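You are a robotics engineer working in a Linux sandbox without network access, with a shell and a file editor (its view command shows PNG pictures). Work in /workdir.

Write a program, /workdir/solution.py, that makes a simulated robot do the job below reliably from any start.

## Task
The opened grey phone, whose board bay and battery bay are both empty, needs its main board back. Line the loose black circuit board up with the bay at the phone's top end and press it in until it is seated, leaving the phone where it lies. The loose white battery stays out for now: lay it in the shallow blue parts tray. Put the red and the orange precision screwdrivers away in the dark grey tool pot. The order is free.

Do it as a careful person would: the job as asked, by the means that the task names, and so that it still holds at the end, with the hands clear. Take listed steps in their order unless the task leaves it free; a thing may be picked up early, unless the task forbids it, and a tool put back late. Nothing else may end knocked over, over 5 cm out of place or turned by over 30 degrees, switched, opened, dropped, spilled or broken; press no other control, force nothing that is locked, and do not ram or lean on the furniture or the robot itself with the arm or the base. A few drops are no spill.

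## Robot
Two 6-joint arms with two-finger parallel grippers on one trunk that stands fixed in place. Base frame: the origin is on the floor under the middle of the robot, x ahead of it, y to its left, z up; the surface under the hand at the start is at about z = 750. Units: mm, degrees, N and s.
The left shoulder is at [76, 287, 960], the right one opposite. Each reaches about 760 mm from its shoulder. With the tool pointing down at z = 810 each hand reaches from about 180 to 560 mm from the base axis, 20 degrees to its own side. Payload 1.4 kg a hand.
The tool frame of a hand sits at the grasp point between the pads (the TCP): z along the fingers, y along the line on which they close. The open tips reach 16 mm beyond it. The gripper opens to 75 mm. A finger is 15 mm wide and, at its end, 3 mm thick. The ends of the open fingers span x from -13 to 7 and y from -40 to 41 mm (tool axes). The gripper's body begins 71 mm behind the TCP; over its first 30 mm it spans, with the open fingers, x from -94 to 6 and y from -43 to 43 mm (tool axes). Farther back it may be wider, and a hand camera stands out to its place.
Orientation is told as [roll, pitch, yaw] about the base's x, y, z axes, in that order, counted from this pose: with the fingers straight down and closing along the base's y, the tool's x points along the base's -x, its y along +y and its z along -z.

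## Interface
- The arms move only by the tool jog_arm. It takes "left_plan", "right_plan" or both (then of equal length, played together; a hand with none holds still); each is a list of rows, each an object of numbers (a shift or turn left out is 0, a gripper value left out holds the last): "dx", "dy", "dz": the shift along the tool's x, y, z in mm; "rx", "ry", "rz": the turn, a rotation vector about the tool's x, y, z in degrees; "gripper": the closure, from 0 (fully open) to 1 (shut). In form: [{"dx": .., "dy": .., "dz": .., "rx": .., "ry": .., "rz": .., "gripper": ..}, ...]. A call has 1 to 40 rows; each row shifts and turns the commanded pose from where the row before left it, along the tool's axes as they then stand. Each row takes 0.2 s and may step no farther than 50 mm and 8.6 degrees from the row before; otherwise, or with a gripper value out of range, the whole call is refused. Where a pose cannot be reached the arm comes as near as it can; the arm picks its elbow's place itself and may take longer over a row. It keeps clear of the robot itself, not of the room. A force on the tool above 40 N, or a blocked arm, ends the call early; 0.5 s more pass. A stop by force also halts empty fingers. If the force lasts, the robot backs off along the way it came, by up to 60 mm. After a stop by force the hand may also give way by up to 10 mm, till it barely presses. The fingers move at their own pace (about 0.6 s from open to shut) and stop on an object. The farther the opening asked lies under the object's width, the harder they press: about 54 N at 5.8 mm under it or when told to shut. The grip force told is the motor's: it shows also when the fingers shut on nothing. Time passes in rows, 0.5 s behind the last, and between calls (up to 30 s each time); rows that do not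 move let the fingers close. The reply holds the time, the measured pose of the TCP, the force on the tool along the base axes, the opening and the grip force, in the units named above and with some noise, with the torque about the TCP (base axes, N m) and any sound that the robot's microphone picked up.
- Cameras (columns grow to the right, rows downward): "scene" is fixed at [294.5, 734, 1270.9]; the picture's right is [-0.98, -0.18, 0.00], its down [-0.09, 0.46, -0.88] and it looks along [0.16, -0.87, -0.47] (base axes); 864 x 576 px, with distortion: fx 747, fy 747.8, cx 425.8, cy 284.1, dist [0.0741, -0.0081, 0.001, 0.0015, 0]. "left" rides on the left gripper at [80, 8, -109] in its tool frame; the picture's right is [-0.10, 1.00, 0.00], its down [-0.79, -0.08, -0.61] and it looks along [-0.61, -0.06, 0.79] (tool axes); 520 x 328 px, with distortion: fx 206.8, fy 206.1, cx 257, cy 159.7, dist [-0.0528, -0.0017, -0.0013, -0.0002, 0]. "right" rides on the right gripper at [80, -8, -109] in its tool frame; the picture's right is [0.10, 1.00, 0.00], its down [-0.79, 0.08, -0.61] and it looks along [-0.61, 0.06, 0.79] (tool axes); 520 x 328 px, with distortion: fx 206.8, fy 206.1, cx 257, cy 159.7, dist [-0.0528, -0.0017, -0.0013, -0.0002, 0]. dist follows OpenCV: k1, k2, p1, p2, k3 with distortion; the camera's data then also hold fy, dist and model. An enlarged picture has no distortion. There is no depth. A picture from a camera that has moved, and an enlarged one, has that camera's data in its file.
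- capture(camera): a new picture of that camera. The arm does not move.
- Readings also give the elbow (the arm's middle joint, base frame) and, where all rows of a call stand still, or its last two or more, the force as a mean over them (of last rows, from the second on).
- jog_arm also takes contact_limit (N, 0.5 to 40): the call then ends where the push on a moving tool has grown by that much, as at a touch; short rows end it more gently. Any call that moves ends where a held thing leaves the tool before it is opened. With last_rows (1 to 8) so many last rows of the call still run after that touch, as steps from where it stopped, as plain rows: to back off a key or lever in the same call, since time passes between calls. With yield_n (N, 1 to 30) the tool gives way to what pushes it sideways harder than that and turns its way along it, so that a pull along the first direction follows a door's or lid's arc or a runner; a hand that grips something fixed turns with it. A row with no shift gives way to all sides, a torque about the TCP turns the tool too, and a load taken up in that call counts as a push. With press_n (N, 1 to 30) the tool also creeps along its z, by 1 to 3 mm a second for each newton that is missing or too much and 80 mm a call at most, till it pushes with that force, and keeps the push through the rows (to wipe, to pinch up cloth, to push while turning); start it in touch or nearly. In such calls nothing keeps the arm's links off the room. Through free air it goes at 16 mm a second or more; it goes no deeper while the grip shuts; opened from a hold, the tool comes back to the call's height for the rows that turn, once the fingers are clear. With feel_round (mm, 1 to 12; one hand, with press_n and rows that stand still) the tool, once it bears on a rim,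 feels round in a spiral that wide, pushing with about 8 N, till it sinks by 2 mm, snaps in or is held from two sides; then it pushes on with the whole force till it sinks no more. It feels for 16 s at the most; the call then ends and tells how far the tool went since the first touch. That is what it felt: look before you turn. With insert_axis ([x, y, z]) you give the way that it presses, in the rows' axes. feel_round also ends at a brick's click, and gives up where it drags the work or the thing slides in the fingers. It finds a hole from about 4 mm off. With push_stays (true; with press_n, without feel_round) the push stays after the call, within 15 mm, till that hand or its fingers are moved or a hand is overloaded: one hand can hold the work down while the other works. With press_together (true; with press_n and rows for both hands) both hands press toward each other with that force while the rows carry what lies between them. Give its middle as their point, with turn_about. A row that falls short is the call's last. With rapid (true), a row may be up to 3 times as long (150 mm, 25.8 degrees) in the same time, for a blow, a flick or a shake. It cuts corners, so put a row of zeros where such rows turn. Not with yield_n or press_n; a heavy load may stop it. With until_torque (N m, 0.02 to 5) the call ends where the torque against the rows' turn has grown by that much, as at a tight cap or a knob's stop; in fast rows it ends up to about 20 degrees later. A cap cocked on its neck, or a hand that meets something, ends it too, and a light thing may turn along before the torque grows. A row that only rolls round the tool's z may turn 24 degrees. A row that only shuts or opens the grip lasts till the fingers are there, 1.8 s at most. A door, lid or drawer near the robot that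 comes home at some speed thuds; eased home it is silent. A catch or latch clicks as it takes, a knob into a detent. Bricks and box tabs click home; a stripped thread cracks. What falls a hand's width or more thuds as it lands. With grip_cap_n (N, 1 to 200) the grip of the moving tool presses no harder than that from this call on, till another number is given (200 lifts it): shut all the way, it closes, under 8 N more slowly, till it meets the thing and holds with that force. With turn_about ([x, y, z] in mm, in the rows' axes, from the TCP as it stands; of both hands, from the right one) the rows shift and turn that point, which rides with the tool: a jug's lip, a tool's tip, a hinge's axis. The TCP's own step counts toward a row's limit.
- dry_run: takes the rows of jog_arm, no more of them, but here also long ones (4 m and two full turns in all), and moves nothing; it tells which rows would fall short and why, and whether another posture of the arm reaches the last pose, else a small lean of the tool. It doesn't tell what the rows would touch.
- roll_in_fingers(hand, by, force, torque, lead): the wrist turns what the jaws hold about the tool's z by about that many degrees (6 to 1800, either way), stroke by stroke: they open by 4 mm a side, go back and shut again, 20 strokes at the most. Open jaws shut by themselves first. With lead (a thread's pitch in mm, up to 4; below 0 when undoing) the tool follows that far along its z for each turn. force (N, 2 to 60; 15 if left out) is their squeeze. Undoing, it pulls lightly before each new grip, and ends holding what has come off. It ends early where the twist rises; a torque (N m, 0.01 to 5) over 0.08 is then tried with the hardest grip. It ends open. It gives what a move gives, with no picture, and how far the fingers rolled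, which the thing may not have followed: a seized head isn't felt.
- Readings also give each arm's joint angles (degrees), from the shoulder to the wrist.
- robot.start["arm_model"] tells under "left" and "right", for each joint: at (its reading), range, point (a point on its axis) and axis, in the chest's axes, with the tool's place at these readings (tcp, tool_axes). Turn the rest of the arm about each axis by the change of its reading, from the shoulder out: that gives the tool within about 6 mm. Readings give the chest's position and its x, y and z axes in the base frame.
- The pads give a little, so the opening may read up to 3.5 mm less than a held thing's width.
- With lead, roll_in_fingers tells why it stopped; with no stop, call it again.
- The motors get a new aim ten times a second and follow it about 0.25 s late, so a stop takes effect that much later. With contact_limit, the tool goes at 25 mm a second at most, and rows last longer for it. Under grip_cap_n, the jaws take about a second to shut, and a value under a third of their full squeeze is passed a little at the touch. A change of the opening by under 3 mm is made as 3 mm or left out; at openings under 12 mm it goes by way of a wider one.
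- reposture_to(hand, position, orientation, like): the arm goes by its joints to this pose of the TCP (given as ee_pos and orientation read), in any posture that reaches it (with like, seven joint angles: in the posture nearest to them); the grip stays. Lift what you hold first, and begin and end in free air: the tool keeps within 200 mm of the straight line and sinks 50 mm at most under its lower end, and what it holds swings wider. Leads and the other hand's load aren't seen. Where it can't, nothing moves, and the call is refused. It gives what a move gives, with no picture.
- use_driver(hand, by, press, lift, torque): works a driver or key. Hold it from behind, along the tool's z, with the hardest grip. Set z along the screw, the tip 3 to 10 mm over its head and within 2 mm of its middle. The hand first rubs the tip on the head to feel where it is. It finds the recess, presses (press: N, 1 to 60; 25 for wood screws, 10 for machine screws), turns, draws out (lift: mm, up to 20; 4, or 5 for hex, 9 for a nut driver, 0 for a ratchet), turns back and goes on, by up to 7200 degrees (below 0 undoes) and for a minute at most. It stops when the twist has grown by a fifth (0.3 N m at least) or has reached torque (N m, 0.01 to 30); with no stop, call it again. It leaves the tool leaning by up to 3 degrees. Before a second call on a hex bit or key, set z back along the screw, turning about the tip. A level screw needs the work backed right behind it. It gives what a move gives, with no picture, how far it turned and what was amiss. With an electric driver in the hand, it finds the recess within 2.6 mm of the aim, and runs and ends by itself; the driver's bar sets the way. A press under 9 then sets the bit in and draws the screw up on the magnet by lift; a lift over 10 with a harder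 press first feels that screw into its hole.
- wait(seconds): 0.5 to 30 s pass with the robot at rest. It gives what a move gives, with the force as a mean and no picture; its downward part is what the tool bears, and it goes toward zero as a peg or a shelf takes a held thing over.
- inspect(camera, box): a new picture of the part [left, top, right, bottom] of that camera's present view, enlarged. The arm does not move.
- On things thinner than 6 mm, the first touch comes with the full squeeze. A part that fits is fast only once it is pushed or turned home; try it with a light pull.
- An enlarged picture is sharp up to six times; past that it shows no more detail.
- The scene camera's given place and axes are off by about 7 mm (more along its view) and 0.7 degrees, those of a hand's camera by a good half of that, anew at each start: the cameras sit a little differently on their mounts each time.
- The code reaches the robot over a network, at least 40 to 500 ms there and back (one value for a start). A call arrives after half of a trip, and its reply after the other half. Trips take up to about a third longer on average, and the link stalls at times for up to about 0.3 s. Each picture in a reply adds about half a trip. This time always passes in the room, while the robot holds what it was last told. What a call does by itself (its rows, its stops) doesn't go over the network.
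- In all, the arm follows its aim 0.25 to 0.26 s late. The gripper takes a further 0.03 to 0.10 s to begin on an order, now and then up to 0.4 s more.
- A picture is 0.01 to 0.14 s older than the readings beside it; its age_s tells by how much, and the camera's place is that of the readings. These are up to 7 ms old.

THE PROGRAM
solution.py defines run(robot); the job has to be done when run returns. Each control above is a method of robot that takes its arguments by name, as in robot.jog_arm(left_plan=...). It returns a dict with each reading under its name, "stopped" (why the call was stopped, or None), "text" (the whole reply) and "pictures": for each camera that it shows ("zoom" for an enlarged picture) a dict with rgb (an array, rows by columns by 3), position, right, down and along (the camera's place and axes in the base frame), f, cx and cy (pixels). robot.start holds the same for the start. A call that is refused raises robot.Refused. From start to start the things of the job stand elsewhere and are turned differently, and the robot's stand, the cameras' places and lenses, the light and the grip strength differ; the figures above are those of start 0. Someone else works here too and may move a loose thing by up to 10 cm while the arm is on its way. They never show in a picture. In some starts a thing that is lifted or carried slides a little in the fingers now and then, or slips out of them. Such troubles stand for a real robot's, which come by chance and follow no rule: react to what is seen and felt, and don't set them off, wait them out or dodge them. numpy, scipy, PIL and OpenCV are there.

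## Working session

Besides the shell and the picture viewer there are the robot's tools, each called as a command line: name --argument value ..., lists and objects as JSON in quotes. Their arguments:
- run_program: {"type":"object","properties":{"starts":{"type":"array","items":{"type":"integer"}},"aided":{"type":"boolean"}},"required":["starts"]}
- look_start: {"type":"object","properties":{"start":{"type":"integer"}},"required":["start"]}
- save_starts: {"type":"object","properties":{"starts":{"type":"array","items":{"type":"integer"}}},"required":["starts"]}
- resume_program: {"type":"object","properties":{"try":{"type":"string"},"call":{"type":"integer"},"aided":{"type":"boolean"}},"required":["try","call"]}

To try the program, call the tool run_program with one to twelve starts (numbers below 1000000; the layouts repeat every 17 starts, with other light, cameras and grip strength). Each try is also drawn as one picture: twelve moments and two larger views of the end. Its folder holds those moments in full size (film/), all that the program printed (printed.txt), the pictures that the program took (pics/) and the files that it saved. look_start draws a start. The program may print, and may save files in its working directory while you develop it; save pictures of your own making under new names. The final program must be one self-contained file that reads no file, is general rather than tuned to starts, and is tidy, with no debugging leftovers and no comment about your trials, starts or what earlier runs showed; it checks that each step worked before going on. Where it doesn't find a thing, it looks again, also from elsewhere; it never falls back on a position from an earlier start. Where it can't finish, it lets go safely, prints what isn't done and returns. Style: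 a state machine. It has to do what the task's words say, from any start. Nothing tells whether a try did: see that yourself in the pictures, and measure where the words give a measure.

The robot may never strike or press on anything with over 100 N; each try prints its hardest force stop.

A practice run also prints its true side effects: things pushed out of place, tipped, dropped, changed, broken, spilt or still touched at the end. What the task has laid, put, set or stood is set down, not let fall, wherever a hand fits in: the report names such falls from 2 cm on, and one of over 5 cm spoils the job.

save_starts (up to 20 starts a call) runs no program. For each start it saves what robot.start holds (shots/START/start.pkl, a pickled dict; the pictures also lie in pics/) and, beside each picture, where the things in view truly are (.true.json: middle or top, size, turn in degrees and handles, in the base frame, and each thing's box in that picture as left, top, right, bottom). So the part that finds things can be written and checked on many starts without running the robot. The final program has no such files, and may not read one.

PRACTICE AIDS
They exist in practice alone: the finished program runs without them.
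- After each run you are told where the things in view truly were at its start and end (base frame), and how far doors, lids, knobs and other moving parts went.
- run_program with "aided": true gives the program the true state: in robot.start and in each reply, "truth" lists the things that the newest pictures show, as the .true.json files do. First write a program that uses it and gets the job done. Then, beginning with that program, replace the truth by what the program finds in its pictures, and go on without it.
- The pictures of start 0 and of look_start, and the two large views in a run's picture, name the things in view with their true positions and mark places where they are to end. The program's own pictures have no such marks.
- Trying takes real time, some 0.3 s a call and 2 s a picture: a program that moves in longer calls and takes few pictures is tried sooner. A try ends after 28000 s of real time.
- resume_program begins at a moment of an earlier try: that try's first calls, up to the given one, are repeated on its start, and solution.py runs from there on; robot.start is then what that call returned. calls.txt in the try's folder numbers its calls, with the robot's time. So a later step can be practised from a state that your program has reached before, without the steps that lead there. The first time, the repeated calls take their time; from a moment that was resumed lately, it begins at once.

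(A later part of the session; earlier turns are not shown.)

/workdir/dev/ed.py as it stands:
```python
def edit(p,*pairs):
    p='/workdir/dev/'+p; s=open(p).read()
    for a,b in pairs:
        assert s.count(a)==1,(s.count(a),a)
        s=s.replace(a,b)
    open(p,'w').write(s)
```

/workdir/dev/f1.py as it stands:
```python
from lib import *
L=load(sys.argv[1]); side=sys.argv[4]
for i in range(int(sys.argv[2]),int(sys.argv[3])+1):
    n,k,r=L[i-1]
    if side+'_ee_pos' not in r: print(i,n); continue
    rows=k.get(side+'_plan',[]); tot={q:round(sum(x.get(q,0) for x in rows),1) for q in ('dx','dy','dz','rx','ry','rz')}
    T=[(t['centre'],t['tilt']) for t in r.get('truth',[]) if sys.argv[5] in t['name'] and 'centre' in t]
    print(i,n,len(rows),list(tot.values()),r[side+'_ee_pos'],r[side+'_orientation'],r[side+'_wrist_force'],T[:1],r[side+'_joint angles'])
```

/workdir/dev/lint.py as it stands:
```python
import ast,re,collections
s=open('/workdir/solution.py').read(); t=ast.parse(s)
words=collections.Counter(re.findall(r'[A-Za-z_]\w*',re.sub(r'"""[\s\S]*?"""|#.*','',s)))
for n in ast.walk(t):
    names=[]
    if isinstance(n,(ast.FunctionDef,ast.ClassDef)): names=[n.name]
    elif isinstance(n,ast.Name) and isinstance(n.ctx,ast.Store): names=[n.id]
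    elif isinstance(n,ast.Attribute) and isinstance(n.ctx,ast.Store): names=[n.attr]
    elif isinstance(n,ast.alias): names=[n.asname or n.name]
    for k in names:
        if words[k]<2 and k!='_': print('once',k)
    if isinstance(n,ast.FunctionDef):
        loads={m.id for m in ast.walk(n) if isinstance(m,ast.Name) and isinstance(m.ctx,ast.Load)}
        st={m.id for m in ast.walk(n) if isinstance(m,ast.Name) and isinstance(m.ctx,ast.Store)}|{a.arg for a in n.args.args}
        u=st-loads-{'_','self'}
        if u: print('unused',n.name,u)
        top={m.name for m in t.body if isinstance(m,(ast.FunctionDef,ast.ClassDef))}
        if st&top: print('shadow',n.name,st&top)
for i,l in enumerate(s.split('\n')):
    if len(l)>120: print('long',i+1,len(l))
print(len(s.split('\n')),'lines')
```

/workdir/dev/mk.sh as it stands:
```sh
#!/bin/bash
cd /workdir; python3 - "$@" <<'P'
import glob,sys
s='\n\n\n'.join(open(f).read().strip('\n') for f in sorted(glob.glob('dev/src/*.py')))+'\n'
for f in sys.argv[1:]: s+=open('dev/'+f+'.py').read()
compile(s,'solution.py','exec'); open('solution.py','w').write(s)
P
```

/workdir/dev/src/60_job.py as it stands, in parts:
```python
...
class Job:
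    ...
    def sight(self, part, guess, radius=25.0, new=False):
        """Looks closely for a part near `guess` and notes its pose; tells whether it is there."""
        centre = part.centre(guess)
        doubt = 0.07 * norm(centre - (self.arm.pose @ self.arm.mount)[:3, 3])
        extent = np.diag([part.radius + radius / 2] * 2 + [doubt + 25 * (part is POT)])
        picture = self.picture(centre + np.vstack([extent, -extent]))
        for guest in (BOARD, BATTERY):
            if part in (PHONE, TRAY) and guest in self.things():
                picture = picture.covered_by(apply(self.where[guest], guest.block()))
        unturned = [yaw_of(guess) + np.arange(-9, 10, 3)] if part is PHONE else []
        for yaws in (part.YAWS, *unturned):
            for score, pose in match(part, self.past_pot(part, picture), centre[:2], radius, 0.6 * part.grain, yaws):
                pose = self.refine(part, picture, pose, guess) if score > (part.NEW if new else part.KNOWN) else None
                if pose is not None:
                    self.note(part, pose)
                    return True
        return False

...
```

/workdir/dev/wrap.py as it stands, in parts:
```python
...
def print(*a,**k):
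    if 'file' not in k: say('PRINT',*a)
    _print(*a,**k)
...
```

run_program --starts '[224,228,229]' --aided true

```text
start 224: the program ran to its end; ended at 439 s after 283 calls; force stops 0; side effects: none; picture: runs/033_start224/film.png
truly, at the start (base frame, mm): red precision screwdriver middle [299.0, 306.0, 754.0], turned -90.0 degrees; grey tool pot middle [485.0, 334.0, 790.0], turned 55.0 degrees; orange precision screwdriver middle [414.0, 30.0, 755.0], turned -8.0 degrees; white phone battery middle [430.0, -49.0, 752.0], turned 0.0 degrees; blue parts tray top [399.0, -137.0, 752.0], turned -4.0 degrees; opened grey phone middle [232.0, 70.0, 753.0], turned -90.0 degrees; black head mount plate middle [524.0, -294.0, 758.0], turned -86.0 degrees; short side strap middle [522.0, -259.0, 757.0]; blue parts tray middle [399.0, -137.0, 758.0], turned 0.0 degrees; black head strap middle [568.0, -296.0, 759.0]; light blue taped cable middle [536.0, -453.0, 713.0]; black main board middle [419.0, 210.0, 752.0], turned -90.0 degrees; purple back cover middle [665.0, -214.0, 758.0], turned 89.0 degrees; dark blue phone middle [664.0, -205.0, 754.0], turned 90.0 degrees; green main board middle [616.0, -100.0, 755.0], turned 112.0 degrees; blue bottle cap middle [538.0, 479.0, 1061.0], turned -50.0 degrees
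truly, at the end (base frame, mm): red precision screwdriver middle [488.0, 331.0, 796.0], turned -96.0 degrees; grey tool pot middle [486.0, 334.0, 790.0], turned 55.0 degrees; orange precision screwdriver middle [485.0, 341.0, 796.0], turned -47.0 degrees; white phone battery middle [399.0, -141.0, 756.0], turned -88.0 degrees; blue parts tray top [399.0, -138.0, 752.0], turned -4.0 degrees; opened grey phone middle [233.0, 69.0, 753.0], turned -91.0 degrees; blue bottle cap middle [538.0, 479.0, 1061.0], turned -50.0 degrees; large water bottle middle [538.0, 479.0, 907.0], turned -50.0 degrees; light blue taped cable middle [536.0, -453.0, 713.0]
truly, parts that move: watch bracelet end turns from 0 (shut) to 100 (open) degrees: -0 at the start, -0 to -0 on the way, -0 at the end; clear swing hood turns from 0 (shut) to 72 (open) degrees: -0 at the start, -0 to -0 on the way, -0 at the end; black phone power key slides from 0 (shut) to 1 (open) mm: -0 at the start, -0 to -0 on the way, -0 at the end
the main board has snapped into its bay
lay_nearer: injected
the red screwdriver stands in the pot
stand_in_pot: injected
the orange screwdriver stands in the pot
lay_in_tray: stopped in row 15 (right hand): the held thing left the tool; the commanded pose is now the measured one
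the battery lies flat in the tray
all is done

start 228: the program ran to its end; ended at 414 s after 320 calls; force stops 1, the hardest at 40 N; side effects: none; picture: runs/033_start228/film.png
truly, at the start (base frame, mm): red precision screwdriver middle [299.0, 306.0, 754.0], turned -90.0 degrees; grey tool pot middle [486.0, 320.0, 790.0], turned 8.0 degrees; orange precision screwdriver middle [414.0, 30.0, 755.0], turned -8.0 degrees; white phone battery middle [430.0, -49.0, 752.0], turned 0.0 degrees; blue parts tray top [258.0, -124.0, 752.0], turned 156.0 degrees; opened grey phone middle [232.0, 70.0, 753.0], turned -90.0 degrees; black head mount plate middle [524.0, -294.0, 758.0], turned -86.0 degrees; short side strap middle [522.0, -259.0, 757.0]; black head strap middle [568.0, -296.0, 759.0]; blue parts tray middle [258.0, -124.0, 758.0], turned 159.0 degrees; light blue taped cable middle [536.0, -453.0, 713.0]; black main board middle [419.0, 210.0, 752.0], turned -90.0 degrees; purple back cover middle [665.0, -214.0, 758.0], turned 89.0 degrees; dark blue phone middle [664.0, -205.0, 754.0], turned 90.0 degrees; blue bottle cap middle [538.0, 479.0, 1061.0], turned -50.0 degrees; green main board middle [616.0, -100.0, 755.0], turned 112.0 degrees
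truly, at the end (base frame, mm): red precision screwdriver middle [489.0, 329.0, 796.0], turned 175.0 degrees; grey tool pot middle [487.0, 321.0, 790.0], turned 8.0 degrees; orange precision screwdriver middle [495.0, 323.0, 798.0], turned -160.0 degrees; white phone battery middle [235.0, -121.0, 756.0], turned -111.0 degrees; blue parts tray top [254.0, -123.0, 752.0], turned 156.0 degrees; opened grey phone middle [232.0, 70.0, 753.0], turned -90.0 degrees; blue bottle cap middle [538.0, 479.0, 1061.0], turned -50.0 degrees; large water bottle middle [538.0, 479.0, 907.0], turned -50.0 degrees; light blue taped cable middle [536.0, -453.0, 713.0]
truly, parts that move: watch bracelet end turns from 0 (shut) to 100 (open) degrees: -0 at the start, -0 to -0 on the way, -0 at the end; clear swing hood turns from 0 (shut) to 72 (open) degrees: -0 at the start, -0 to -0 on the way, -0 at the end; grey phone power key slides from 0 (shut) to 1 (open) mm: -0 at the start, -0 to -0 on the way, -0 at the end
line_up: injected
the main board has snapped into its bay
lay_nearer: injected
the red screwdriver stands in the pot
stand_in_pot: injected
the orange screwdriver stands in the pot
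lay_in_tray: injected
fetch: stopped in row 1 (right hand): the force on the tool passed its limit at 40 N (the readings are from after the stop); the commanded pose is now the measured one
the battery lies flat in the tray
all is done

start 229: the program ran to its end; ended at 459 s after 323 calls; force stops 0; side effects: none; picture: runs/033_start229/film.png
truly, at the start (base frame, mm): red precision screwdriver middle [349.0, 156.0, 754.0], turned -90.0 degrees; grey tool pot middle [602.0, 167.0, 790.0], turned 59.0 degrees; orange precision screwdriver middle [464.0, -120.0, 755.0], turned -8.0 degrees; white phone battery middle [480.0, -199.0, 752.0], turned 0.0 degrees; blue parts tray top [299.0, -297.0, 752.0], turned -63.0 degrees; opened grey phone middle [282.0, -80.0, 753.0], turned -90.0 degrees; loudspeaker module middle [218.0, -100.0, 754.0], turned -90.0 degrees; blue parts tray middle [299.0, -297.0, 758.0], turned -60.0 degrees; black main board middle [469.0, 60.0, 752.0], turned -90.0 degrees; blue bottle cap middle [588.0, 329.0, 1061.0], turned -50.0 degrees; large water bottle middle [588.0, 329.0, 907.0], turned -50.0 degrees
truly, at the end (base frame, mm): red precision screwdriver middle [611.0, 172.0, 796.0], turned -120.0 degrees; grey tool pot middle [609.0, 170.0, 790.0], turned 56.0 degrees; orange precision screwdriver middle [606.0, 177.0, 799.0], turned 105.0 degrees; white phone battery middle [299.0, -301.0, 756.0], turned -150.0 degrees; blue parts tray top [299.0, -297.0, 752.0], turned -63.0 degrees; opened grey phone middle [282.0, -80.0, 753.0], turned -90.0 degrees; blue parts tray middle [299.0, -297.0, 758.0], turned -60.0 degrees; blue bottle cap middle [588.0, 329.0, 1061.0], turned -50.0 degrees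; large water bottle middle [588.0, 329.0, 907.0], turned -50.0 degrees; black head mount plate middle [574.0, -444.0, 758.0], turned -86.0 degrees
truly, parts that move: clear swing hood turns from 0 (shut) to 72 (open) degrees: -0 at the start, -0 to -0 on the way, -0 at the end; watch bracelet end turns from 0 (shut) to 100 (open) degrees: -0 at the start, -0 to -0 on the way, -0 at the end; grey phone power key slides from 0 (shut) to 1 (open) mm: -0 at the start, -0 to -0 on the way, -0 at the end
line_up: injected
the main board has snapped into its bay
stand_in_pot: injected
the red screwdriver stands in the pot
lay_nearer: injected
the orange screwdriver stands in the pot
lay_in_tray: injected
the battery lies flat in the tray
all is done
```

```bash
cd /workdir; grep -v scenepot runs/033_start228/dev.txt | grep -A12 "FETCH" | cut -c1-200; cd dev; n=$(grep "PRINT fetch" ../runs/033_start228/dev.txt | awk '{print $1}'); python3 f1.py 033_start228 $((n-12)) $n right "white phone bat" | cut -c1-230
```

```text
296 FETCH battery
296   drag [26.8 -7.6 -0. ] [221.1 -105.5 781.4 | 0.0 0.0 50.5]
299   sight r battery OK m 0.58 sup 0.74 sh 1.00 [221.3 -109.7 761.0 | -5.9 11.3 -109.8]err [-10.1   6. ] true [232, -116, 763] y-111 t10
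303   touch [-0.9  2.2  2.1] [-0.4, -0.3, 0.2]
304    !! ['stopped in row 1 (right hand): the force on the tool passed its limit at 40 N (the readings are from after the stop); the commanded pose is now the measured one'] [-0.4, 0.6, 0.4]
304 PRINT fetch: stopped in row 1 (right hand): the force on the tool passed its limit at 40 N (the readings are from after the stop); the commanded pose is now the measured one
304 RECOVER battery
311   sight r tray OK m 0.85 sup 0.99 sh 0.99 X0 [242.9 -114.9 750.0 | 0.0 0.0 159.8]err [-11.1   8.1] true [254, -123, 758] y159 t0
312   sight r battery OK m 0.61 sup 0.64 sh 1.00 [222.8 -112.9 755.0 | -2.8 -0.7 -110.2]err [-12.1   8.2] true [235, -121, 756] y-111 t0
312 LOCATE battery
312 APPROACH battery
312 VISIT_HOME battery
316   sight r tray OK m 0.77 sup 0.82 sh 0.90 X0 [244.2 -119.2 750.0 | 0.0 0.0 159.9]err [-9.8  3.8] true [254, -123, 758] y159 t0
292 jog_arm 13 [6.3, 4.1, -61.3, -0.0, -2.6, -71.3] [214.4, -104.3, 908.8] [-0.9, -1.2, 50.9] [0.5, 0.4, -0.9] [([232.0, -116.0, 763.0], 10)] [52.2, 5.7, 0.0, 114.8, 58.3, 91.0, 1.3]
293 inspect
294 jog_arm 2 [0, 0, 0, 0, 0, 0] [214.4, -104.3, 908.9] [-0.9, -1.3, 50.9] [1.0, 1.2, -2.0] [([232.0, -116.0, 763.0], 10)] [52.2, 5.7, 0.0, 114.7, 58.3, 91.0, 1.2]
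295 inspect
296 inspect
297 jog_arm 7 [-2.8, -7.0, 110.2, -0.9, 2.0, 0.8] [226.5, -103.8, 803.7] [-0.6, -0.4, 50.1] [-0.3, 0.6, 0.9] [([232.0, -116.0, 763.0], 10)] [50.1, 19.6, 0.0, 124.9, 35.2, 90.6, 0.0]
298 inspect
299 inspect
300 jog_arm 2 [0, 0, 0, 0, 0, 0] [226.2, -104.1, 802.7] [-0.5, -0.4, 50.2] [-0.6, 0.3, 1.2] [([232.0, -116.0, 763.0], 10)] [50.0, 19.7, 0.0, 125.1, 34.9, 90.5, -0.1]
301 jog_arm 1 [1.4, -3.5, 12.4, 0.2, -0.4, -0.2] [227.0, -107.3, 790.9] [-0.6, -0.8, 50.6] [-1.2, 0.7, 2.0] [([232.0, -116.0, 763.0], 10)] [49.6, 20.9, 0.0, 126.8, 31.6, 90.6, -1.0]
302 jog_arm 6 [-0.6, 0.9, 12.9, 0.0, -0.2, 0.1] [228.2, -103.8, 782.3] [-0.4, -1.3, 50.6] [-0.3, 0.1, 5.2] [([234.0, -117.0, 762.0], 9)] [49.7, 22.4, 0.0, 127.0, 29.3, 90.3, -0.9]
303 jog_arm 1 [0.2, 1.0, 1.7, -0.1, 0.0, -0.2] [226.7, -103.7, 782.0] [-0.2, -1.1, 50.7] [-0.4, -0.3, 0.2] [([234.0, -119.0, 762.0], 9)] [49.9, 22.5, 0.0, 127.1, 29.4, 90.2, -0.8]
304 jog_arm 1 [0.9, -1.2, 4.6, -0.5, 0.3, -0.0] [225.2, -106.3, 776.2] [0.0, -0.6, 50.7] [-0.4, 0.6, 0.4] [([235.0, -121.0, 756.0], 0)] [49.7, 23.4, 0.0, 127.6, 28.4, 90.0, -1.0]
```

```bash
cd /workdir/dev; cat > /tmp/e.py <<'E'
import sys; sys.path.insert(0,'/workdir/dev')
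from ed import edit
edit('src/60_job.py',
('''        """Looks closely for a part near `guess` and notes its pose; tells whether it is there."""
''','''        """Looks closely for a part near `guess` and notes its pose; tells whether it is there. The
        phone may show only in part, so it is also tried as it was turned before."""
'''))
E
python3 /tmp/e.py; cd ..; dev/mk.sh; python3 dev/lint.py; cp solution.py dev/final_v2.py; grep -n "truth\|open(\|pickle" solution.py
```

```text
unused edges {'eye'}
unused features {'grain'}
1963 lines
```

run_program --starts '[300,301,302,303,304,305,306,307,308,309,310,311]'

```text
start 300: the program ran to its end; ended at 287 s after 225 calls; force stops 0; side effects: none; picture: runs/034_start300/film.png
truly, at the start (base frame, mm): red precision screwdriver middle [399.0, 306.0, 754.0], turned -90.0 degrees; grey tool pot middle [735.0, 345.0, 790.0], turned -101.0 degrees; orange precision screwdriver middle [514.0, 29.0, 755.0], turned -8.0 degrees; white phone battery middle [530.0, -49.0, 752.0], turned 0.0 degrees; blue parts tray top [377.0, -94.0, 752.0], turned 88.0 degrees; opened grey phone middle [332.0, 70.0, 753.0], turned -90.0 degrees; loudspeaker module middle [268.0, 50.0, 754.0], turned -90.0 degrees; blue parts tray middle [377.0, -94.0, 758.0], turned 92.0 degrees; black main board middle [519.0, 210.0, 752.0], turned -90.0 degrees
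truly, at the end (base frame, mm): red precision screwdriver middle [738.0, 347.0, 796.0], turned 62.0 degrees; grey tool pot middle [736.0, 346.0, 790.0], turned -101.0 degrees; orange precision screwdriver middle [732.0, 354.0, 796.0], turned -50.0 degrees; white phone battery middle [376.0, -95.0, 756.0], turned -178.0 degrees; blue parts tray top [377.0, -94.0, 752.0], turned 88.0 degrees; opened grey phone middle [332.0, 70.0, 753.0], turned -90.0 degrees; blue bottle cap middle [638.0, 479.0, 1061.0], turned -50.0 degrees
truly, parts that move: clear swing hood turns from 0 (shut) to 72 (open) degrees: -0 at the start, -0 to -0 on the way, -0 at the end; watch bracelet end turns from 0 (shut) to 100 (open) degrees: -0 at the start, -0 to -0 on the way, -0 at the end
the main board has snapped into its bay
the red screwdriver stands in the pot
the orange screwdriver stands in the pot
the battery lies flat in the tray
all is done

start 301: the program ran to its end; ended at 364 s after 232 calls; force stops 0; side effects: none; picture: runs/034_start301/film.png
truly, at the start (base frame, mm): red precision screwdriver middle [349.0, 156.0, 754.0], turned -90.0 degrees; grey tool pot middle [585.0, 201.0, 790.0], turned 32.0 degrees; orange precision screwdriver middle [464.0, -121.0, 755.0], turned -8.0 degrees; white phone battery middle [480.0, -199.0, 752.0], turned 0.0 degrees; blue parts tray top [310.0, -340.0, 752.0], turned -74.0 degrees; opened grey phone middle [282.0, -80.0, 753.0], turned -90.0 degrees; loudspeaker module middle [218.0, -100.0, 754.0], turned -90.0 degrees; blue parts tray middle [310.0, -340.0, 758.0], turned -71.0 degrees; black main board middle [469.0, 60.0, 752.0], turned -90.0 degrees; blue bottle cap middle [588.0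, 329.0, 1061.0], turned -50.0 degrees; large water bottle middle [588.0, 329.0, 907.0], turned -50.0 degrees; short side strap middle [572.0, -409.0, 757.0]
truly, at the end (base frame, mm): red precision screwdriver middle [589.0, 201.0, 796.0], turned 109.0 degrees; grey tool pot middle [586.0, 202.0, 790.0], turned 32.0 degrees; orange precision screwdriver middle [582.0, 217.0, 797.0], turned 3.0 degrees; white phone battery middle [309.0, -345.0, 756.0], turned -161.0 degrees; blue parts tray top [310.0, -340.0, 752.0], turned -74.0 degrees; opened grey phone middle [281.0, -83.0, 753.0], turned -90.0 degrees; blue parts tray middle [310.0, -340.0, 758.0], turned -71.0 degrees; black head mount plate middle [574.0, -445.0, 758.0], turned -86.0 degrees; short side strap middle [572.0, -409.0, 757.0]; blue bottle cap middle [588.0, 329.0, 1061.0], turned -50.0 degrees
truly, parts that move: clear swing hood turns from 0 (shut) to 72 (open) degrees: -0 at the start, -0 to -0 on the way, -0 at the end; watch bracelet end turns from 0 (shut) to 100 (open) degrees: -0 at the start, -0 to -0 on the way, -0 at the end
the main board has snapped into its bay
the red screwdriver stands in the pot
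the orange screwdriver stands in the pot
the battery lies flat in the tray
all is done

start 302: the program ran to its end; ended at 382 s after 249 calls; force stops 0; side effects: none; picture: runs/034_start302/film.png
truly, at the start (base frame, mm): red precision screwdriver middle [399.0, 206.0, 754.0], turned -90.0 degrees; grey tool pot middle [596.0, 254.0, 790.0], turned -74.0 degrees; orange precision screwdriver middle [514.0, -71.0, 755.0], turned -8.0 degrees; white phone battery middle [530.0, -149.0, 752.0], turned 0.0 degrees; blue parts tray top [407.0, -206.0, 752.0], turned -44.0 degrees; opened grey phone middle [332.0, -30.0, 753.0], turned -90.0 degrees; loudspeaker module middle [268.0, -50.0, 754.0], turned -90.0 degrees; blue parts tray middle [407.0, -206.0, 758.0], turned -40.0 degrees; blue bottle cap middle [638.0, 379.0, 1061.0], turned -50.0 degrees; large water bottle middle [638.0, 379.0, 907.0], turned -50.0 degrees; black main board middle [519.0, 110.0, 752.0], turned -90.0 degrees
truly, at the end (base frame, mm): red precision screwdriver middle [598.0, 258.0, 796.0], turned 147.0 degrees; grey tool pot middle [597.0, 254.0, 790.0], turned -74.0 degrees; orange precision screwdriver middle [592.0, 263.0, 799.0], turned 26.0 degrees; white phone battery middle [404.0, -206.0, 756.0], turned 50.0 degrees; blue parts tray top [407.0, -205.0, 752.0], turned -44.0 degrees; opened grey phone middle [332.0, -30.0, 753.0], turned -90.0 degrees
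truly, parts that move: clear swing hood turns from 0 (shut) to 72 (open) degrees: -0 at the start, -0 to -0 on the way, -0 at the end
the main board has snapped into its bay
the red screwdriver stands in the pot
the orange screwdriver stands in the pot
the battery lies flat in the tray
all is done

start 303: the program ran to its end; ended at 267 s after 198 calls; force stops 0; side effects: none; picture: runs/034_start303/film.png
truly, at the start (base frame, mm): red precision screwdriver middle [349.0, 206.0, 754.0], turned -90.0 degrees; grey tool pot middle [567.0, 181.0, 790.0], turned -178.0 degrees; orange precision screwdriver middle [464.0, -71.0, 755.0], turned -8.0 degrees; white phone battery middle [480.0, -149.0, 752.0], turned 0.0 degrees; blue parts tray top [332.0, -296.0, 752.0], turned -85.0 degrees; opened grey phone middle [282.0, -30.0, 753.0], turned -90.0 degrees; loudspeaker module middle [218.0, -50.0, 754.0], turned -90.0 degrees; blue bottle cap middle [588.0, 379.0, 1061.0], turned -50.0 degrees; blue parts tray middle [332.0, -296.0, 758.0], turned -81.0 degrees; large water bottle middle [588.0, 379.0, 907.0], turned -50.0 degrees; black main board middle [469.0, 110.0, 752.0], turned -90.0 degrees
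truly, at the end (base frame, mm): red precision screwdriver middle [569.0, 178.0, 796.0], turned 101.0 degrees; grey tool pot middle [567.0, 181.0, 790.0], turned -178.0 degrees; orange precision screwdriver middle [565.0, 189.0, 796.0], turned 122.0 degrees; white phone battery middle [330.0, -300.0, 756.0], turned -171.0 degrees; blue parts tray top [332.0, -296.0, 752.0], turned -85.0 degrees; opened grey phone middle [282.0, -29.0, 753.0], turned -89.0 degrees; blue parts tray middle [332.0, -296.0, 758.0], turned -81.0 degrees; blue bottle cap middle [588.0, 379.0, 1061.0], turned -50.0 degrees; large water bottle middle [588.0, 379.0, 907.0], turned -50.0 degrees
truly, parts that move: clear swing hood turns from 0 (shut) to 72 (open) degrees: -0 at the start, -0 to -0 on the way, -0 at the end; watch bracelet end turns from 0 (shut) to 100 (open) degrees: -0 at the start, -0 to -0 on the way, -0 at the end
the main board has snapped into its bay
the red screwdriver stands in the pot
the orange screwdriver stands in the pot
the battery lies flat in the tray
all is done

start 304: the program ran to its end; ended at 302 s after 246 calls; force stops 0; side effects: none; picture: runs/034_start304/film.png
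truly, at the start (base frame, mm): red precision screwdriver middle [299.0, 206.0, 754.0], turned -90.0 degrees; grey tool pot middle [518.0, 208.0, 790.0], turned 102.0 degrees; orange precision screwdriver middle [414.0, -70.0, 755.0], turned -8.0 degrees; white phone battery middle [430.0, -149.0, 752.0], turned 0.0 degrees; blue parts tray top [301.0, -267.0, 752.0], turned -77.0 degrees; opened grey phone middle [232.0, -30.0, 753.0], turned -90.0 degrees; loudspeaker module middle [168.0, -50.0, 754.0], turned -90.0 degrees; black main board middle [419.0, 110.0, 752.0], turned -90.0 degrees; blue parts tray middle [301.0, -267.0, 758.0], turned -74.0 degrees; blue bottle cap middle [538.0, 379.0, 1061.0], turned -50.0 degrees; used tissue wad middle [596.0, -101.0, 753.0]; large water bottle middle [538.0, 379.0, 907.0], turned -50.0 degrees
truly, at the end (base frame, mm): red precision screwdriver middle [519.0, 210.0, 796.0], turned -89.0 degrees; grey tool pot middle [518.0, 208.0, 790.0], turned 102.0 degrees; orange precision screwdriver middle [510.0, 214.0, 799.0], turned 78.0 degrees; white phone battery middle [296.0, -272.0, 756.0], turned -162.0 degrees; blue parts tray top [296.0, -269.0, 752.0], turned -75.0 degrees; blue parts tray middle [296.0, -269.0, 758.0], turned -71.0 degrees; blue bottle cap middle [538.0, 379.0, 1061.0], turned -50.0 degrees; large water bottle middle [538.0, 379.0, 907.0], turned -50.0 degrees; black head mount plate middle [524.0, -394.0, 758.0], turned -86.0 degrees; short side strap middle [522.0, -359.0, 757.0]; light blue taped cable middle [536.0, -553.0, 713.0]; black head strap middle [568.0, -396.0, 759.0]
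truly, parts that move: black phone power key slides from 0 (shut) to 1 (open) mm: -0 at the start, -0 to -0 on the way, -0 at the end; clear swing hood turns from 0 (shut) to 72 (open) degrees: -0 at the start, -0 to -0 on the way, -0 at the end; watch bracelet end turns from 0 (shut) to 100 (open) degrees: -0 at the start, -0 to -0 on the way, -0 at the end; blue phone power key slides from 0 (shut) to 1 (open) mm: -0 at the start, -0 to -0 on the way, -0 at the end; grey phone power key slides from 0 (shut) to 1 (open) mm: -0 at the start, -0 to -0 on the way, -0 at the end
the main board has snapped into its bay
the red screwdriver stands in the pot
the orange screwdriver stands in the pot
lay_in_tray: stopped in row 9 (right hand): the held thing left the tool; the commanded pose is now the measured one
the battery lies flat in the tray
all is done

start 305: the program ran to its end; ended at 298 s after 216 calls; force stops 0; side effects: none; picture: runs/034_start305/film.png
truly, at the start (base frame, mm): red precision screwdriver middle [349.0, 256.0, 754.0], turned -90.0 degrees; grey tool pot middle [530.0, 299.0, 790.0], turned -48.0 degrees; orange precision screwdriver middle [464.0, -21.0, 755.0], turned -8.0 degrees; white phone battery middle [480.0, -99.0, 752.0], turned 0.0 degrees; blue parts tray top [313.0, -138.0, 752.0], turned 41.0 degrees; opened grey phone middle [282.0, 20.0, 753.0], turned -90.0 degrees; blue parts tray middle [313.0, -138.0, 758.0], turned 44.0 degrees; loudspeaker module middle [218.0, 0.0, 754.0], turned -90.0 degrees; black main board middle [469.0, 160.0, 752.0], turned -90.0 degrees; blue bottle cap middle [588.0, 429.0, 1061.0], turned -50.0 degrees; large water bottle middle [588.0, 429.0, 907.0], turned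 -50.0 degrees
truly, at the end (base frame, mm): red precision screwdriver middle [533.0, 295.0, 796.0], turned 146.0 degrees; grey tool pot middle [530.0, 299.0, 790.0], turned -48.0 degrees; orange precision screwdriver middle [537.0, 305.0, 798.0], turned 43.0 degrees; white phone battery middle [316.0, -137.0, 756.0], turned -46.0 degrees; blue parts tray top [313.0, -138.0, 752.0], turned 41.0 degrees; opened grey phone middle [282.0, 15.0, 753.0], turned -89.0 degrees; blue bottle cap middle [588.0, 429.0, 1061.0], turned -50.0 degrees; large water bottle middle [588.0, 429.0, 907.0], turned -50.0 degrees
truly, parts that move: clear swing hood turns from 0 (shut) to 72 (open) degrees: -0 at the start, -0 to -0 on the way, -0 at the end
the main board has snapped into its bay
the red screwdriver stands in the pot
the orange screwdriver stands in the pot
the battery lies flat in the tray
all is done

start 306: the program ran to its end; ended at 313 s after 224 calls; force stops 0; side effects: none; picture: runs/034_start306/film.png
truly, at the start (base frame, mm): red precision screwdriver middle [349.0, 206.0, 754.0], turned -90.0 degrees; grey tool pot middle [549.0, 218.0, 790.0], turned 36.0 degrees; orange precision screwdriver middle [464.0, -71.0, 755.0], turned -8.0 degrees; white phone battery middle [480.0, -149.0, 752.0], turned 0.0 degrees; blue parts tray top [320.0, -285.0, 752.0], turned -15.0 degrees; opened grey phone middle [282.0, -30.0, 753.0], turned -90.0 degrees; loudspeaker module middle [218.0, -50.0, 754.0], turned -90.0 degrees; blue parts tray middle [320.0, -285.0, 758.0], turned -11.0 degrees; black main board middle [469.0, 110.0, 752.0], turned -90.0 degrees; short side strap middle [572.0, -359.0, 757.0]; used tissue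 wad middle [646.0, -101.0, 753.0]; blue bottle cap middle [588.0, 379.0, 1061.0], turned -50.0 degrees
truly, at the end (base frame, mm): red precision screwdriver middle [551.0, 226.0, 796.0], turned -56.0 degrees; grey tool pot middle [549.0, 218.0, 790.0], turned 36.0 degrees; orange precision screwdriver middle [542.0, 221.0, 796.0], turned 25.0 degrees; white phone battery middle [319.0, -287.0, 756.0], turned -101.0 degrees; blue parts tray top [320.0, -285.0, 752.0], turned -15.0 degrees; opened grey phone middle [282.0, -30.0, 753.0], turned -90.0 degrees; blue parts tray middle [320.0, -285.0, 758.0], turned -11.0 degrees; blue bottle cap middle [588.0, 379.0, 1061.0], turned -50.0 degrees; large water bottle middle [588.0, 379.0, 907.0], turned -50.0 degrees; black head mount plate middle [574.0, -395.0, 758.0], turned -86.0 degrees
truly, parts that move: clear swing hood turns from 0 (shut) to 72 (open) degrees: -0 at the start, -0 to -0 on the way, -0 at the end; watch bracelet end turns from 0 (shut) to 100 (open) degrees: -0 at the start, -0 to -0 on the way, -0 at the end
the main board has snapped into its bay
the red screwdriver stands in the pot
the orange screwdriver stands in the pot
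take: stopped in row 5 (right hand): the held thing left the tool; the commanded pose is now the measured one
the battery lies flat in the tray
all is done

start 307: the program ran to its end; ended at 314 s after 256 calls; force stops 0; side effects: none; picture: runs/034_start307/film.png
truly, at the start (base frame, mm): red precision screwdriver middle [349.0, 256.0, 754.0], turned -90.0 degrees; grey tool pot middle [625.0, 311.0, 790.0], turned -116.0 degrees; orange precision screwdriver middle [464.0, -21.0, 755.0], turned -8.0 degrees; white phone battery middle [480.0, -99.0, 752.0], turned 0.0 degrees; blue parts tray top [396.0, -222.0, 752.0], turned 72.0 degrees; opened grey phone middle [282.0, 20.0, 753.0], turned -90.0 degrees; loudspeaker module middle [218.0, 0.0, 754.0], turned -90.0 degrees; blue parts tray middle [396.0, -222.0, 758.0], turned 76.0 degrees; black main board middle [469.0, 160.0, 752.0], turned -90.0 degrees; blue bottle cap middle [588.0, 429.0, 1061.0], turned -50.0 degrees; large water bottle middle [588.0, 429.0, 907.0], turned -50.0 degrees
truly, at the end (base frame, mm): grey tool pot middle [626.0, 312.0, 790.0], turned -117.0 degrees; white phone battery middle [396.0, -221.0, 756.0], turned -14.0 degrees; blue parts tray top [397.0, -222.0, 752.0], turned 72.0 degrees; opened grey phone middle [283.0, 19.0, 753.0], turned -90.0 degrees; blue bottle cap middle [588.0, 429.0, 1061.0], turned -50.0 degrees; large water bottle middle [588.0, 429.0, 907.0], turned -50.0 degrees; blue parts tray middle [397.0, -222.0, 758.0], turned 76.0 degrees
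truly, parts that move: clear swing hood turns from 0 (shut) to 72 (open) degrees: -0 at the start, -0 to -0 on the way, -0 at the end; watch bracelet end turns from 0 (shut) to 100 (open) degrees: -0 at the start, -0 to -0 on the way, -0 at the end
the main board has snapped into its bay
the red screwdriver stands in the pot
the orange screwdriver stands in the pot
the battery lies flat in the tray
all is done

start 308: the program ran to its end; ended at 339 s after 238 calls; force stops 0; side effects: none; picture: runs/034_start308/film.png
truly, at the start (base frame, mm): red precision screwdriver middle [399.0, 256.0, 754.0], turned -90.0 degrees; grey tool pot middle [604.0, 237.0, 790.0], turned 45.0 degrees; orange precision screwdriver middle [514.0, -21.0, 755.0], turned -8.0 degrees; white phone battery middle [530.0, -99.0, 752.0], turned 0.0 degrees; blue parts tray top [423.0, -151.0, 752.0], turned 99.0 degrees; opened grey phone middle [332.0, 20.0, 753.0], turned -90.0 degrees; loudspeaker module middle [268.0, 0.0, 754.0], turned -90.0 degrees; blue parts tray middle [423.0, -151.0, 758.0], turned 103.0 degrees; black main board middle [519.0, 160.0, 752.0], turned -90.0 degrees; blue bottle cap middle [638.0, 429.0, 1061.0], turned -50.0 degrees
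truly, at the end (base frame, mm): red precision screwdriver middle [612.0, 234.0, 796.0], turned 133.0 degrees; grey tool pot middle [609.0, 236.0, 790.0], turned 45.0 degrees; orange precision screwdriver middle [607.0, 240.0, 798.0], turned -51.0 degrees; white phone battery middle [422.0, -152.0, 756.0], turned -167.0 degrees; blue parts tray top [423.0, -151.0, 752.0], turned 99.0 degrees; opened grey phone middle [332.0, 20.0, 753.0], turned -90.0 degrees; blue bottle cap middle [638.0, 429.0, 1061.0], turned -50.0 degrees; large water bottle middle [638.0, 429.0, 907.0], turned -50.0 degrees
truly, parts that move: clear swing hood turns from 0 (shut) to 72 (open) degrees: -0 at the start, -0 to -0 on the way, -0 at the end
the main board has snapped into its bay
the red screwdriver stands in the pot
the orange screwdriver stands in the pot
the battery lies flat in the tray
all is done

start 309: the program ran to its end; ended at 403 s after 273 calls; force stops 1, the hardest at 40 N; side effects: none; picture: runs/034_start309/film.png
truly, at the start (base frame, mm): red precision screwdriver middle [299.0, 306.0, 754.0], turned -90.0 degrees; grey tool pot middle [485.0, 334.0, 790.0], turned 55.0 degrees; orange precision screwdriver middle [414.0, 29.0, 755.0], turned -8.0 degrees; white phone battery middle [430.0, -49.0, 752.0], turned 0.0 degrees; blue parts tray top [399.0, -137.0, 752.0], turned -4.0 degrees; opened grey phone middle [232.0, 70.0, 753.0], turned -90.0 degrees; black main board middle [419.0, 210.0, 752.0], turned -90.0 degrees; loudspeaker module middle [168.0, 50.0, 754.0], turned -90.0 degrees; blue parts tray middle [399.0, -137.0, 758.0], turned 0.0 degrees; blue bottle cap middle [538.0, 479.0, 1061.0], turned -50.0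 degrees; large water bottle middle [538.0, 479.0, 907.0], turned -50.0 degrees; short side strap middle [522.0, -259.0, 757.0]; steel wristwatch middle [732.0, 262.0, 899.0], turned -62.0 degrees; used tissue wad middle [596.0, -1.0, 753.0]; black head mount plate middle [524.0, -295.0, 758.0], turned -86.0 degrees; small black screwdriver middle [654.0, 243.0, 753.0], turned 58.0 degrees
truly, at the end (base frame, mm): red precision screwdriver middle [491.0, 330.0, 796.0], turned -94.0 degrees; grey tool pot middle [487.0, 334.0, 790.0], turned 55.0 degrees; orange precision screwdriver middle [487.0, 342.0, 796.0], turned -45.0 degrees; white phone battery middle [416.0, -133.0, 756.0], turned 0.0 degrees; blue parts tray top [402.0, -137.0, 752.0], turned -4.0 degrees; opened grey phone middle [232.0, 70.0, 753.0], turned -90.0 degrees; blue bottle cap middle [538.0, 479.0, 1061.0], turned -50.0 degrees; large water bottle middle [538.0, 479.0, 907.0], turned -50.0 degrees; light blue taped cable middle [536.0, -453.0, 713.0]
truly, parts that move: clear swing hood turns from 0 (shut) to 72 (open) degrees: -0 at the start, -0 to -0 on the way, -0 at the end; black phone power key slides from 0 (shut) to 1 (open) mm: -0 at the start, -0 to -0 on the way, -0 at the end; blue phone power key slides from 0 (shut) to 1 (open) mm: -0 at the start, -0 to -0 on the way, -0 at the end
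line_up: stopped in row 8 (left hand): the held thing left the tool; the commanded pose is now the measured one
the main board has snapped into its bay
the red screwdriver stands in the pot
the orange screwdriver stands in the pot
lay_in_tray: stopped in row 9 (right hand): the held thing left the tool; the commanded pose is now the measured one
fetch: stopped in row 1 (right hand): the force on the tool passed its limit at 40 N (the readings are from after the stop); the commanded pose is now the measured one
the battery lies flat in the tray
all is done

start 310: the program ran to its end; ended at 609 s after 499 calls; force stops 0; side effects: none; picture: runs/034_start310/film.png
truly, at the start (base frame, mm): red precision screwdriver middle [499.0, 256.0, 754.0], turned -90.0 degrees; grey tool pot middle [734.0, 286.0, 790.0], turned 53.0 degrees; orange precision screwdriver middle [614.0, -21.0, 755.0], turned -8.0 degrees; white phone battery middle [630.0, -99.0, 752.0], turned 0.0 degrees; blue parts tray top [533.0, -227.0, 752.0], turned -140.0 degrees; opened grey phone middle [432.0, 20.0, 753.0], turned -90.0 degrees; loudspeaker module middle [368.0, 0.0, 754.0], turned -90.0 degrees; blue parts tray middle [533.0, -227.0, 758.0], turned -137.0 degrees
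truly, at the end (base frame, mm): red precision screwdriver middle [737.0, 282.0, 796.0], turned 145.0 degrees; grey tool pot middle [735.0, 286.0, 790.0], turned 53.0 degrees; orange precision screwdriver middle [743.0, 289.0, 798.0], turned 123.0 degrees; white phone battery middle [534.0, -227.0, 756.0], turned -46.0 degrees; blue parts tray top [533.0, -227.0, 752.0], turned -140.0 degrees; opened grey phone middle [431.0, 21.0, 753.0], turned -89.0 degrees
truly, parts that move: grey phone power key slides from 0 (shut) to 1 (open) mm: -0 at the start, -0 to -0 on the way, -0 at the end; clear swing hood turns from 0 (shut) to 72 (open) degrees: -0 at the start, -0 to -0 on the way, -0 at the end; watch bracelet end turns from 0 (shut) to 100 (open) degrees: -0 at the start, -0 to -0 on the way, -0 at the end
press: stopped in row 2 (left hand): the arm was blocked (hand on something outside); the commanded pose is now the measured one
press: stopped in row 2 (left hand): the arm was blocked (hand on something outside); the commanded pose is now the measured one
the main board has snapped into its bay
the red screwdriver stands in the pot
take: the orange screwdriver is not where it was
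the orange screwdriver stands in the pot
lay_in_tray: stopped in row 6 (right hand): the held thing left the tool; the commanded pose is now the measured one
the battery lies flat in the tray
all is done

start 311: the program ran to its end; ended at 270 s after 200 calls; force stops 0; side effects: none; picture: runs/034_start311/film.png
truly, at the start (base frame, mm): red precision screwdriver middle [299.0, 256.0, 754.0], turned -90.0 degrees; grey tool pot middle [480.0, 243.0, 790.0], turned -172.0 degrees; orange precision screwdriver middle [414.0, -21.0, 755.0], turned -8.0 degrees; white phone battery middle [430.0, -99.0, 752.0], turned 0.0 degrees; blue parts tray top [324.0, -246.0, 752.0], turned -146.0 degrees; opened grey phone middle [232.0, 20.0, 753.0], turned -90.0 degrees; loudspeaker module middle [168.0, 0.0, 754.0], turned -90.0 degrees; blue bottle cap middle [538.0, 429.0, 1061.0], turned -50.0 degrees; large water bottle middle [538.0, 429.0, 907.0], turned -50.0 degrees; blue parts tray middle [324.0, -246.0, 758.0], turned -142.0 degrees; black main board middle [419.0, 160.0, 752.0], turned -90.0 degrees; used tissue wad middle [596.0, -51.0, 753.0]; short side strap middle [522.0, -309.0, 757.0]; green main board middle [616.0, -150.0, 755.0], turned 112.0 degrees
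truly, at the end (base frame, mm): red precision screwdriver middle [483.0, 248.0, 796.0], turned -115.0 degrees; grey tool pot middle [481.0, 243.0, 790.0], turned -172.0 degrees; orange precision screwdriver middle [473.0, 247.0, 796.0], turned 10.0 degrees; white phone battery middle [327.0, -249.0, 756.0], turned -53.0 degrees; blue parts tray top [326.0, -249.0, 752.0], turned -146.0 degrees; opened grey phone middle [232.0, 20.0, 753.0], turned -90.0 degrees; blue bottle cap middle [538.0, 429.0, 1061.0], turned -50.0 degrees; large water bottle middle [538.0, 429.0, 907.0], turned -50.0 degrees; blue parts tray middle [326.0, -249.0, 758.0], turned -142.0 degrees; black head mount plate middle [524.0, -345.0, 758.0], turned -86.0 degrees; light blue taped cable middle [536.0, -503.0, 713.0]; short side strap middle [522.0, -309.0, 757.0]
truly, parts that move: clear swing hood turns from 0 (shut) to 72 (open) degrees: -0 at the start, -0 to -0 on the way, -0 at the end; watch bracelet end turns from 0 (shut) to 100 (open) degrees: -0 at the start, -0 to -0 on the way, -0 at the end
the main board has snapped into its bay
the red screwdriver stands in the pot
the orange screwdriver stands in the pot
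the battery lies flat in the tray
all is done
```

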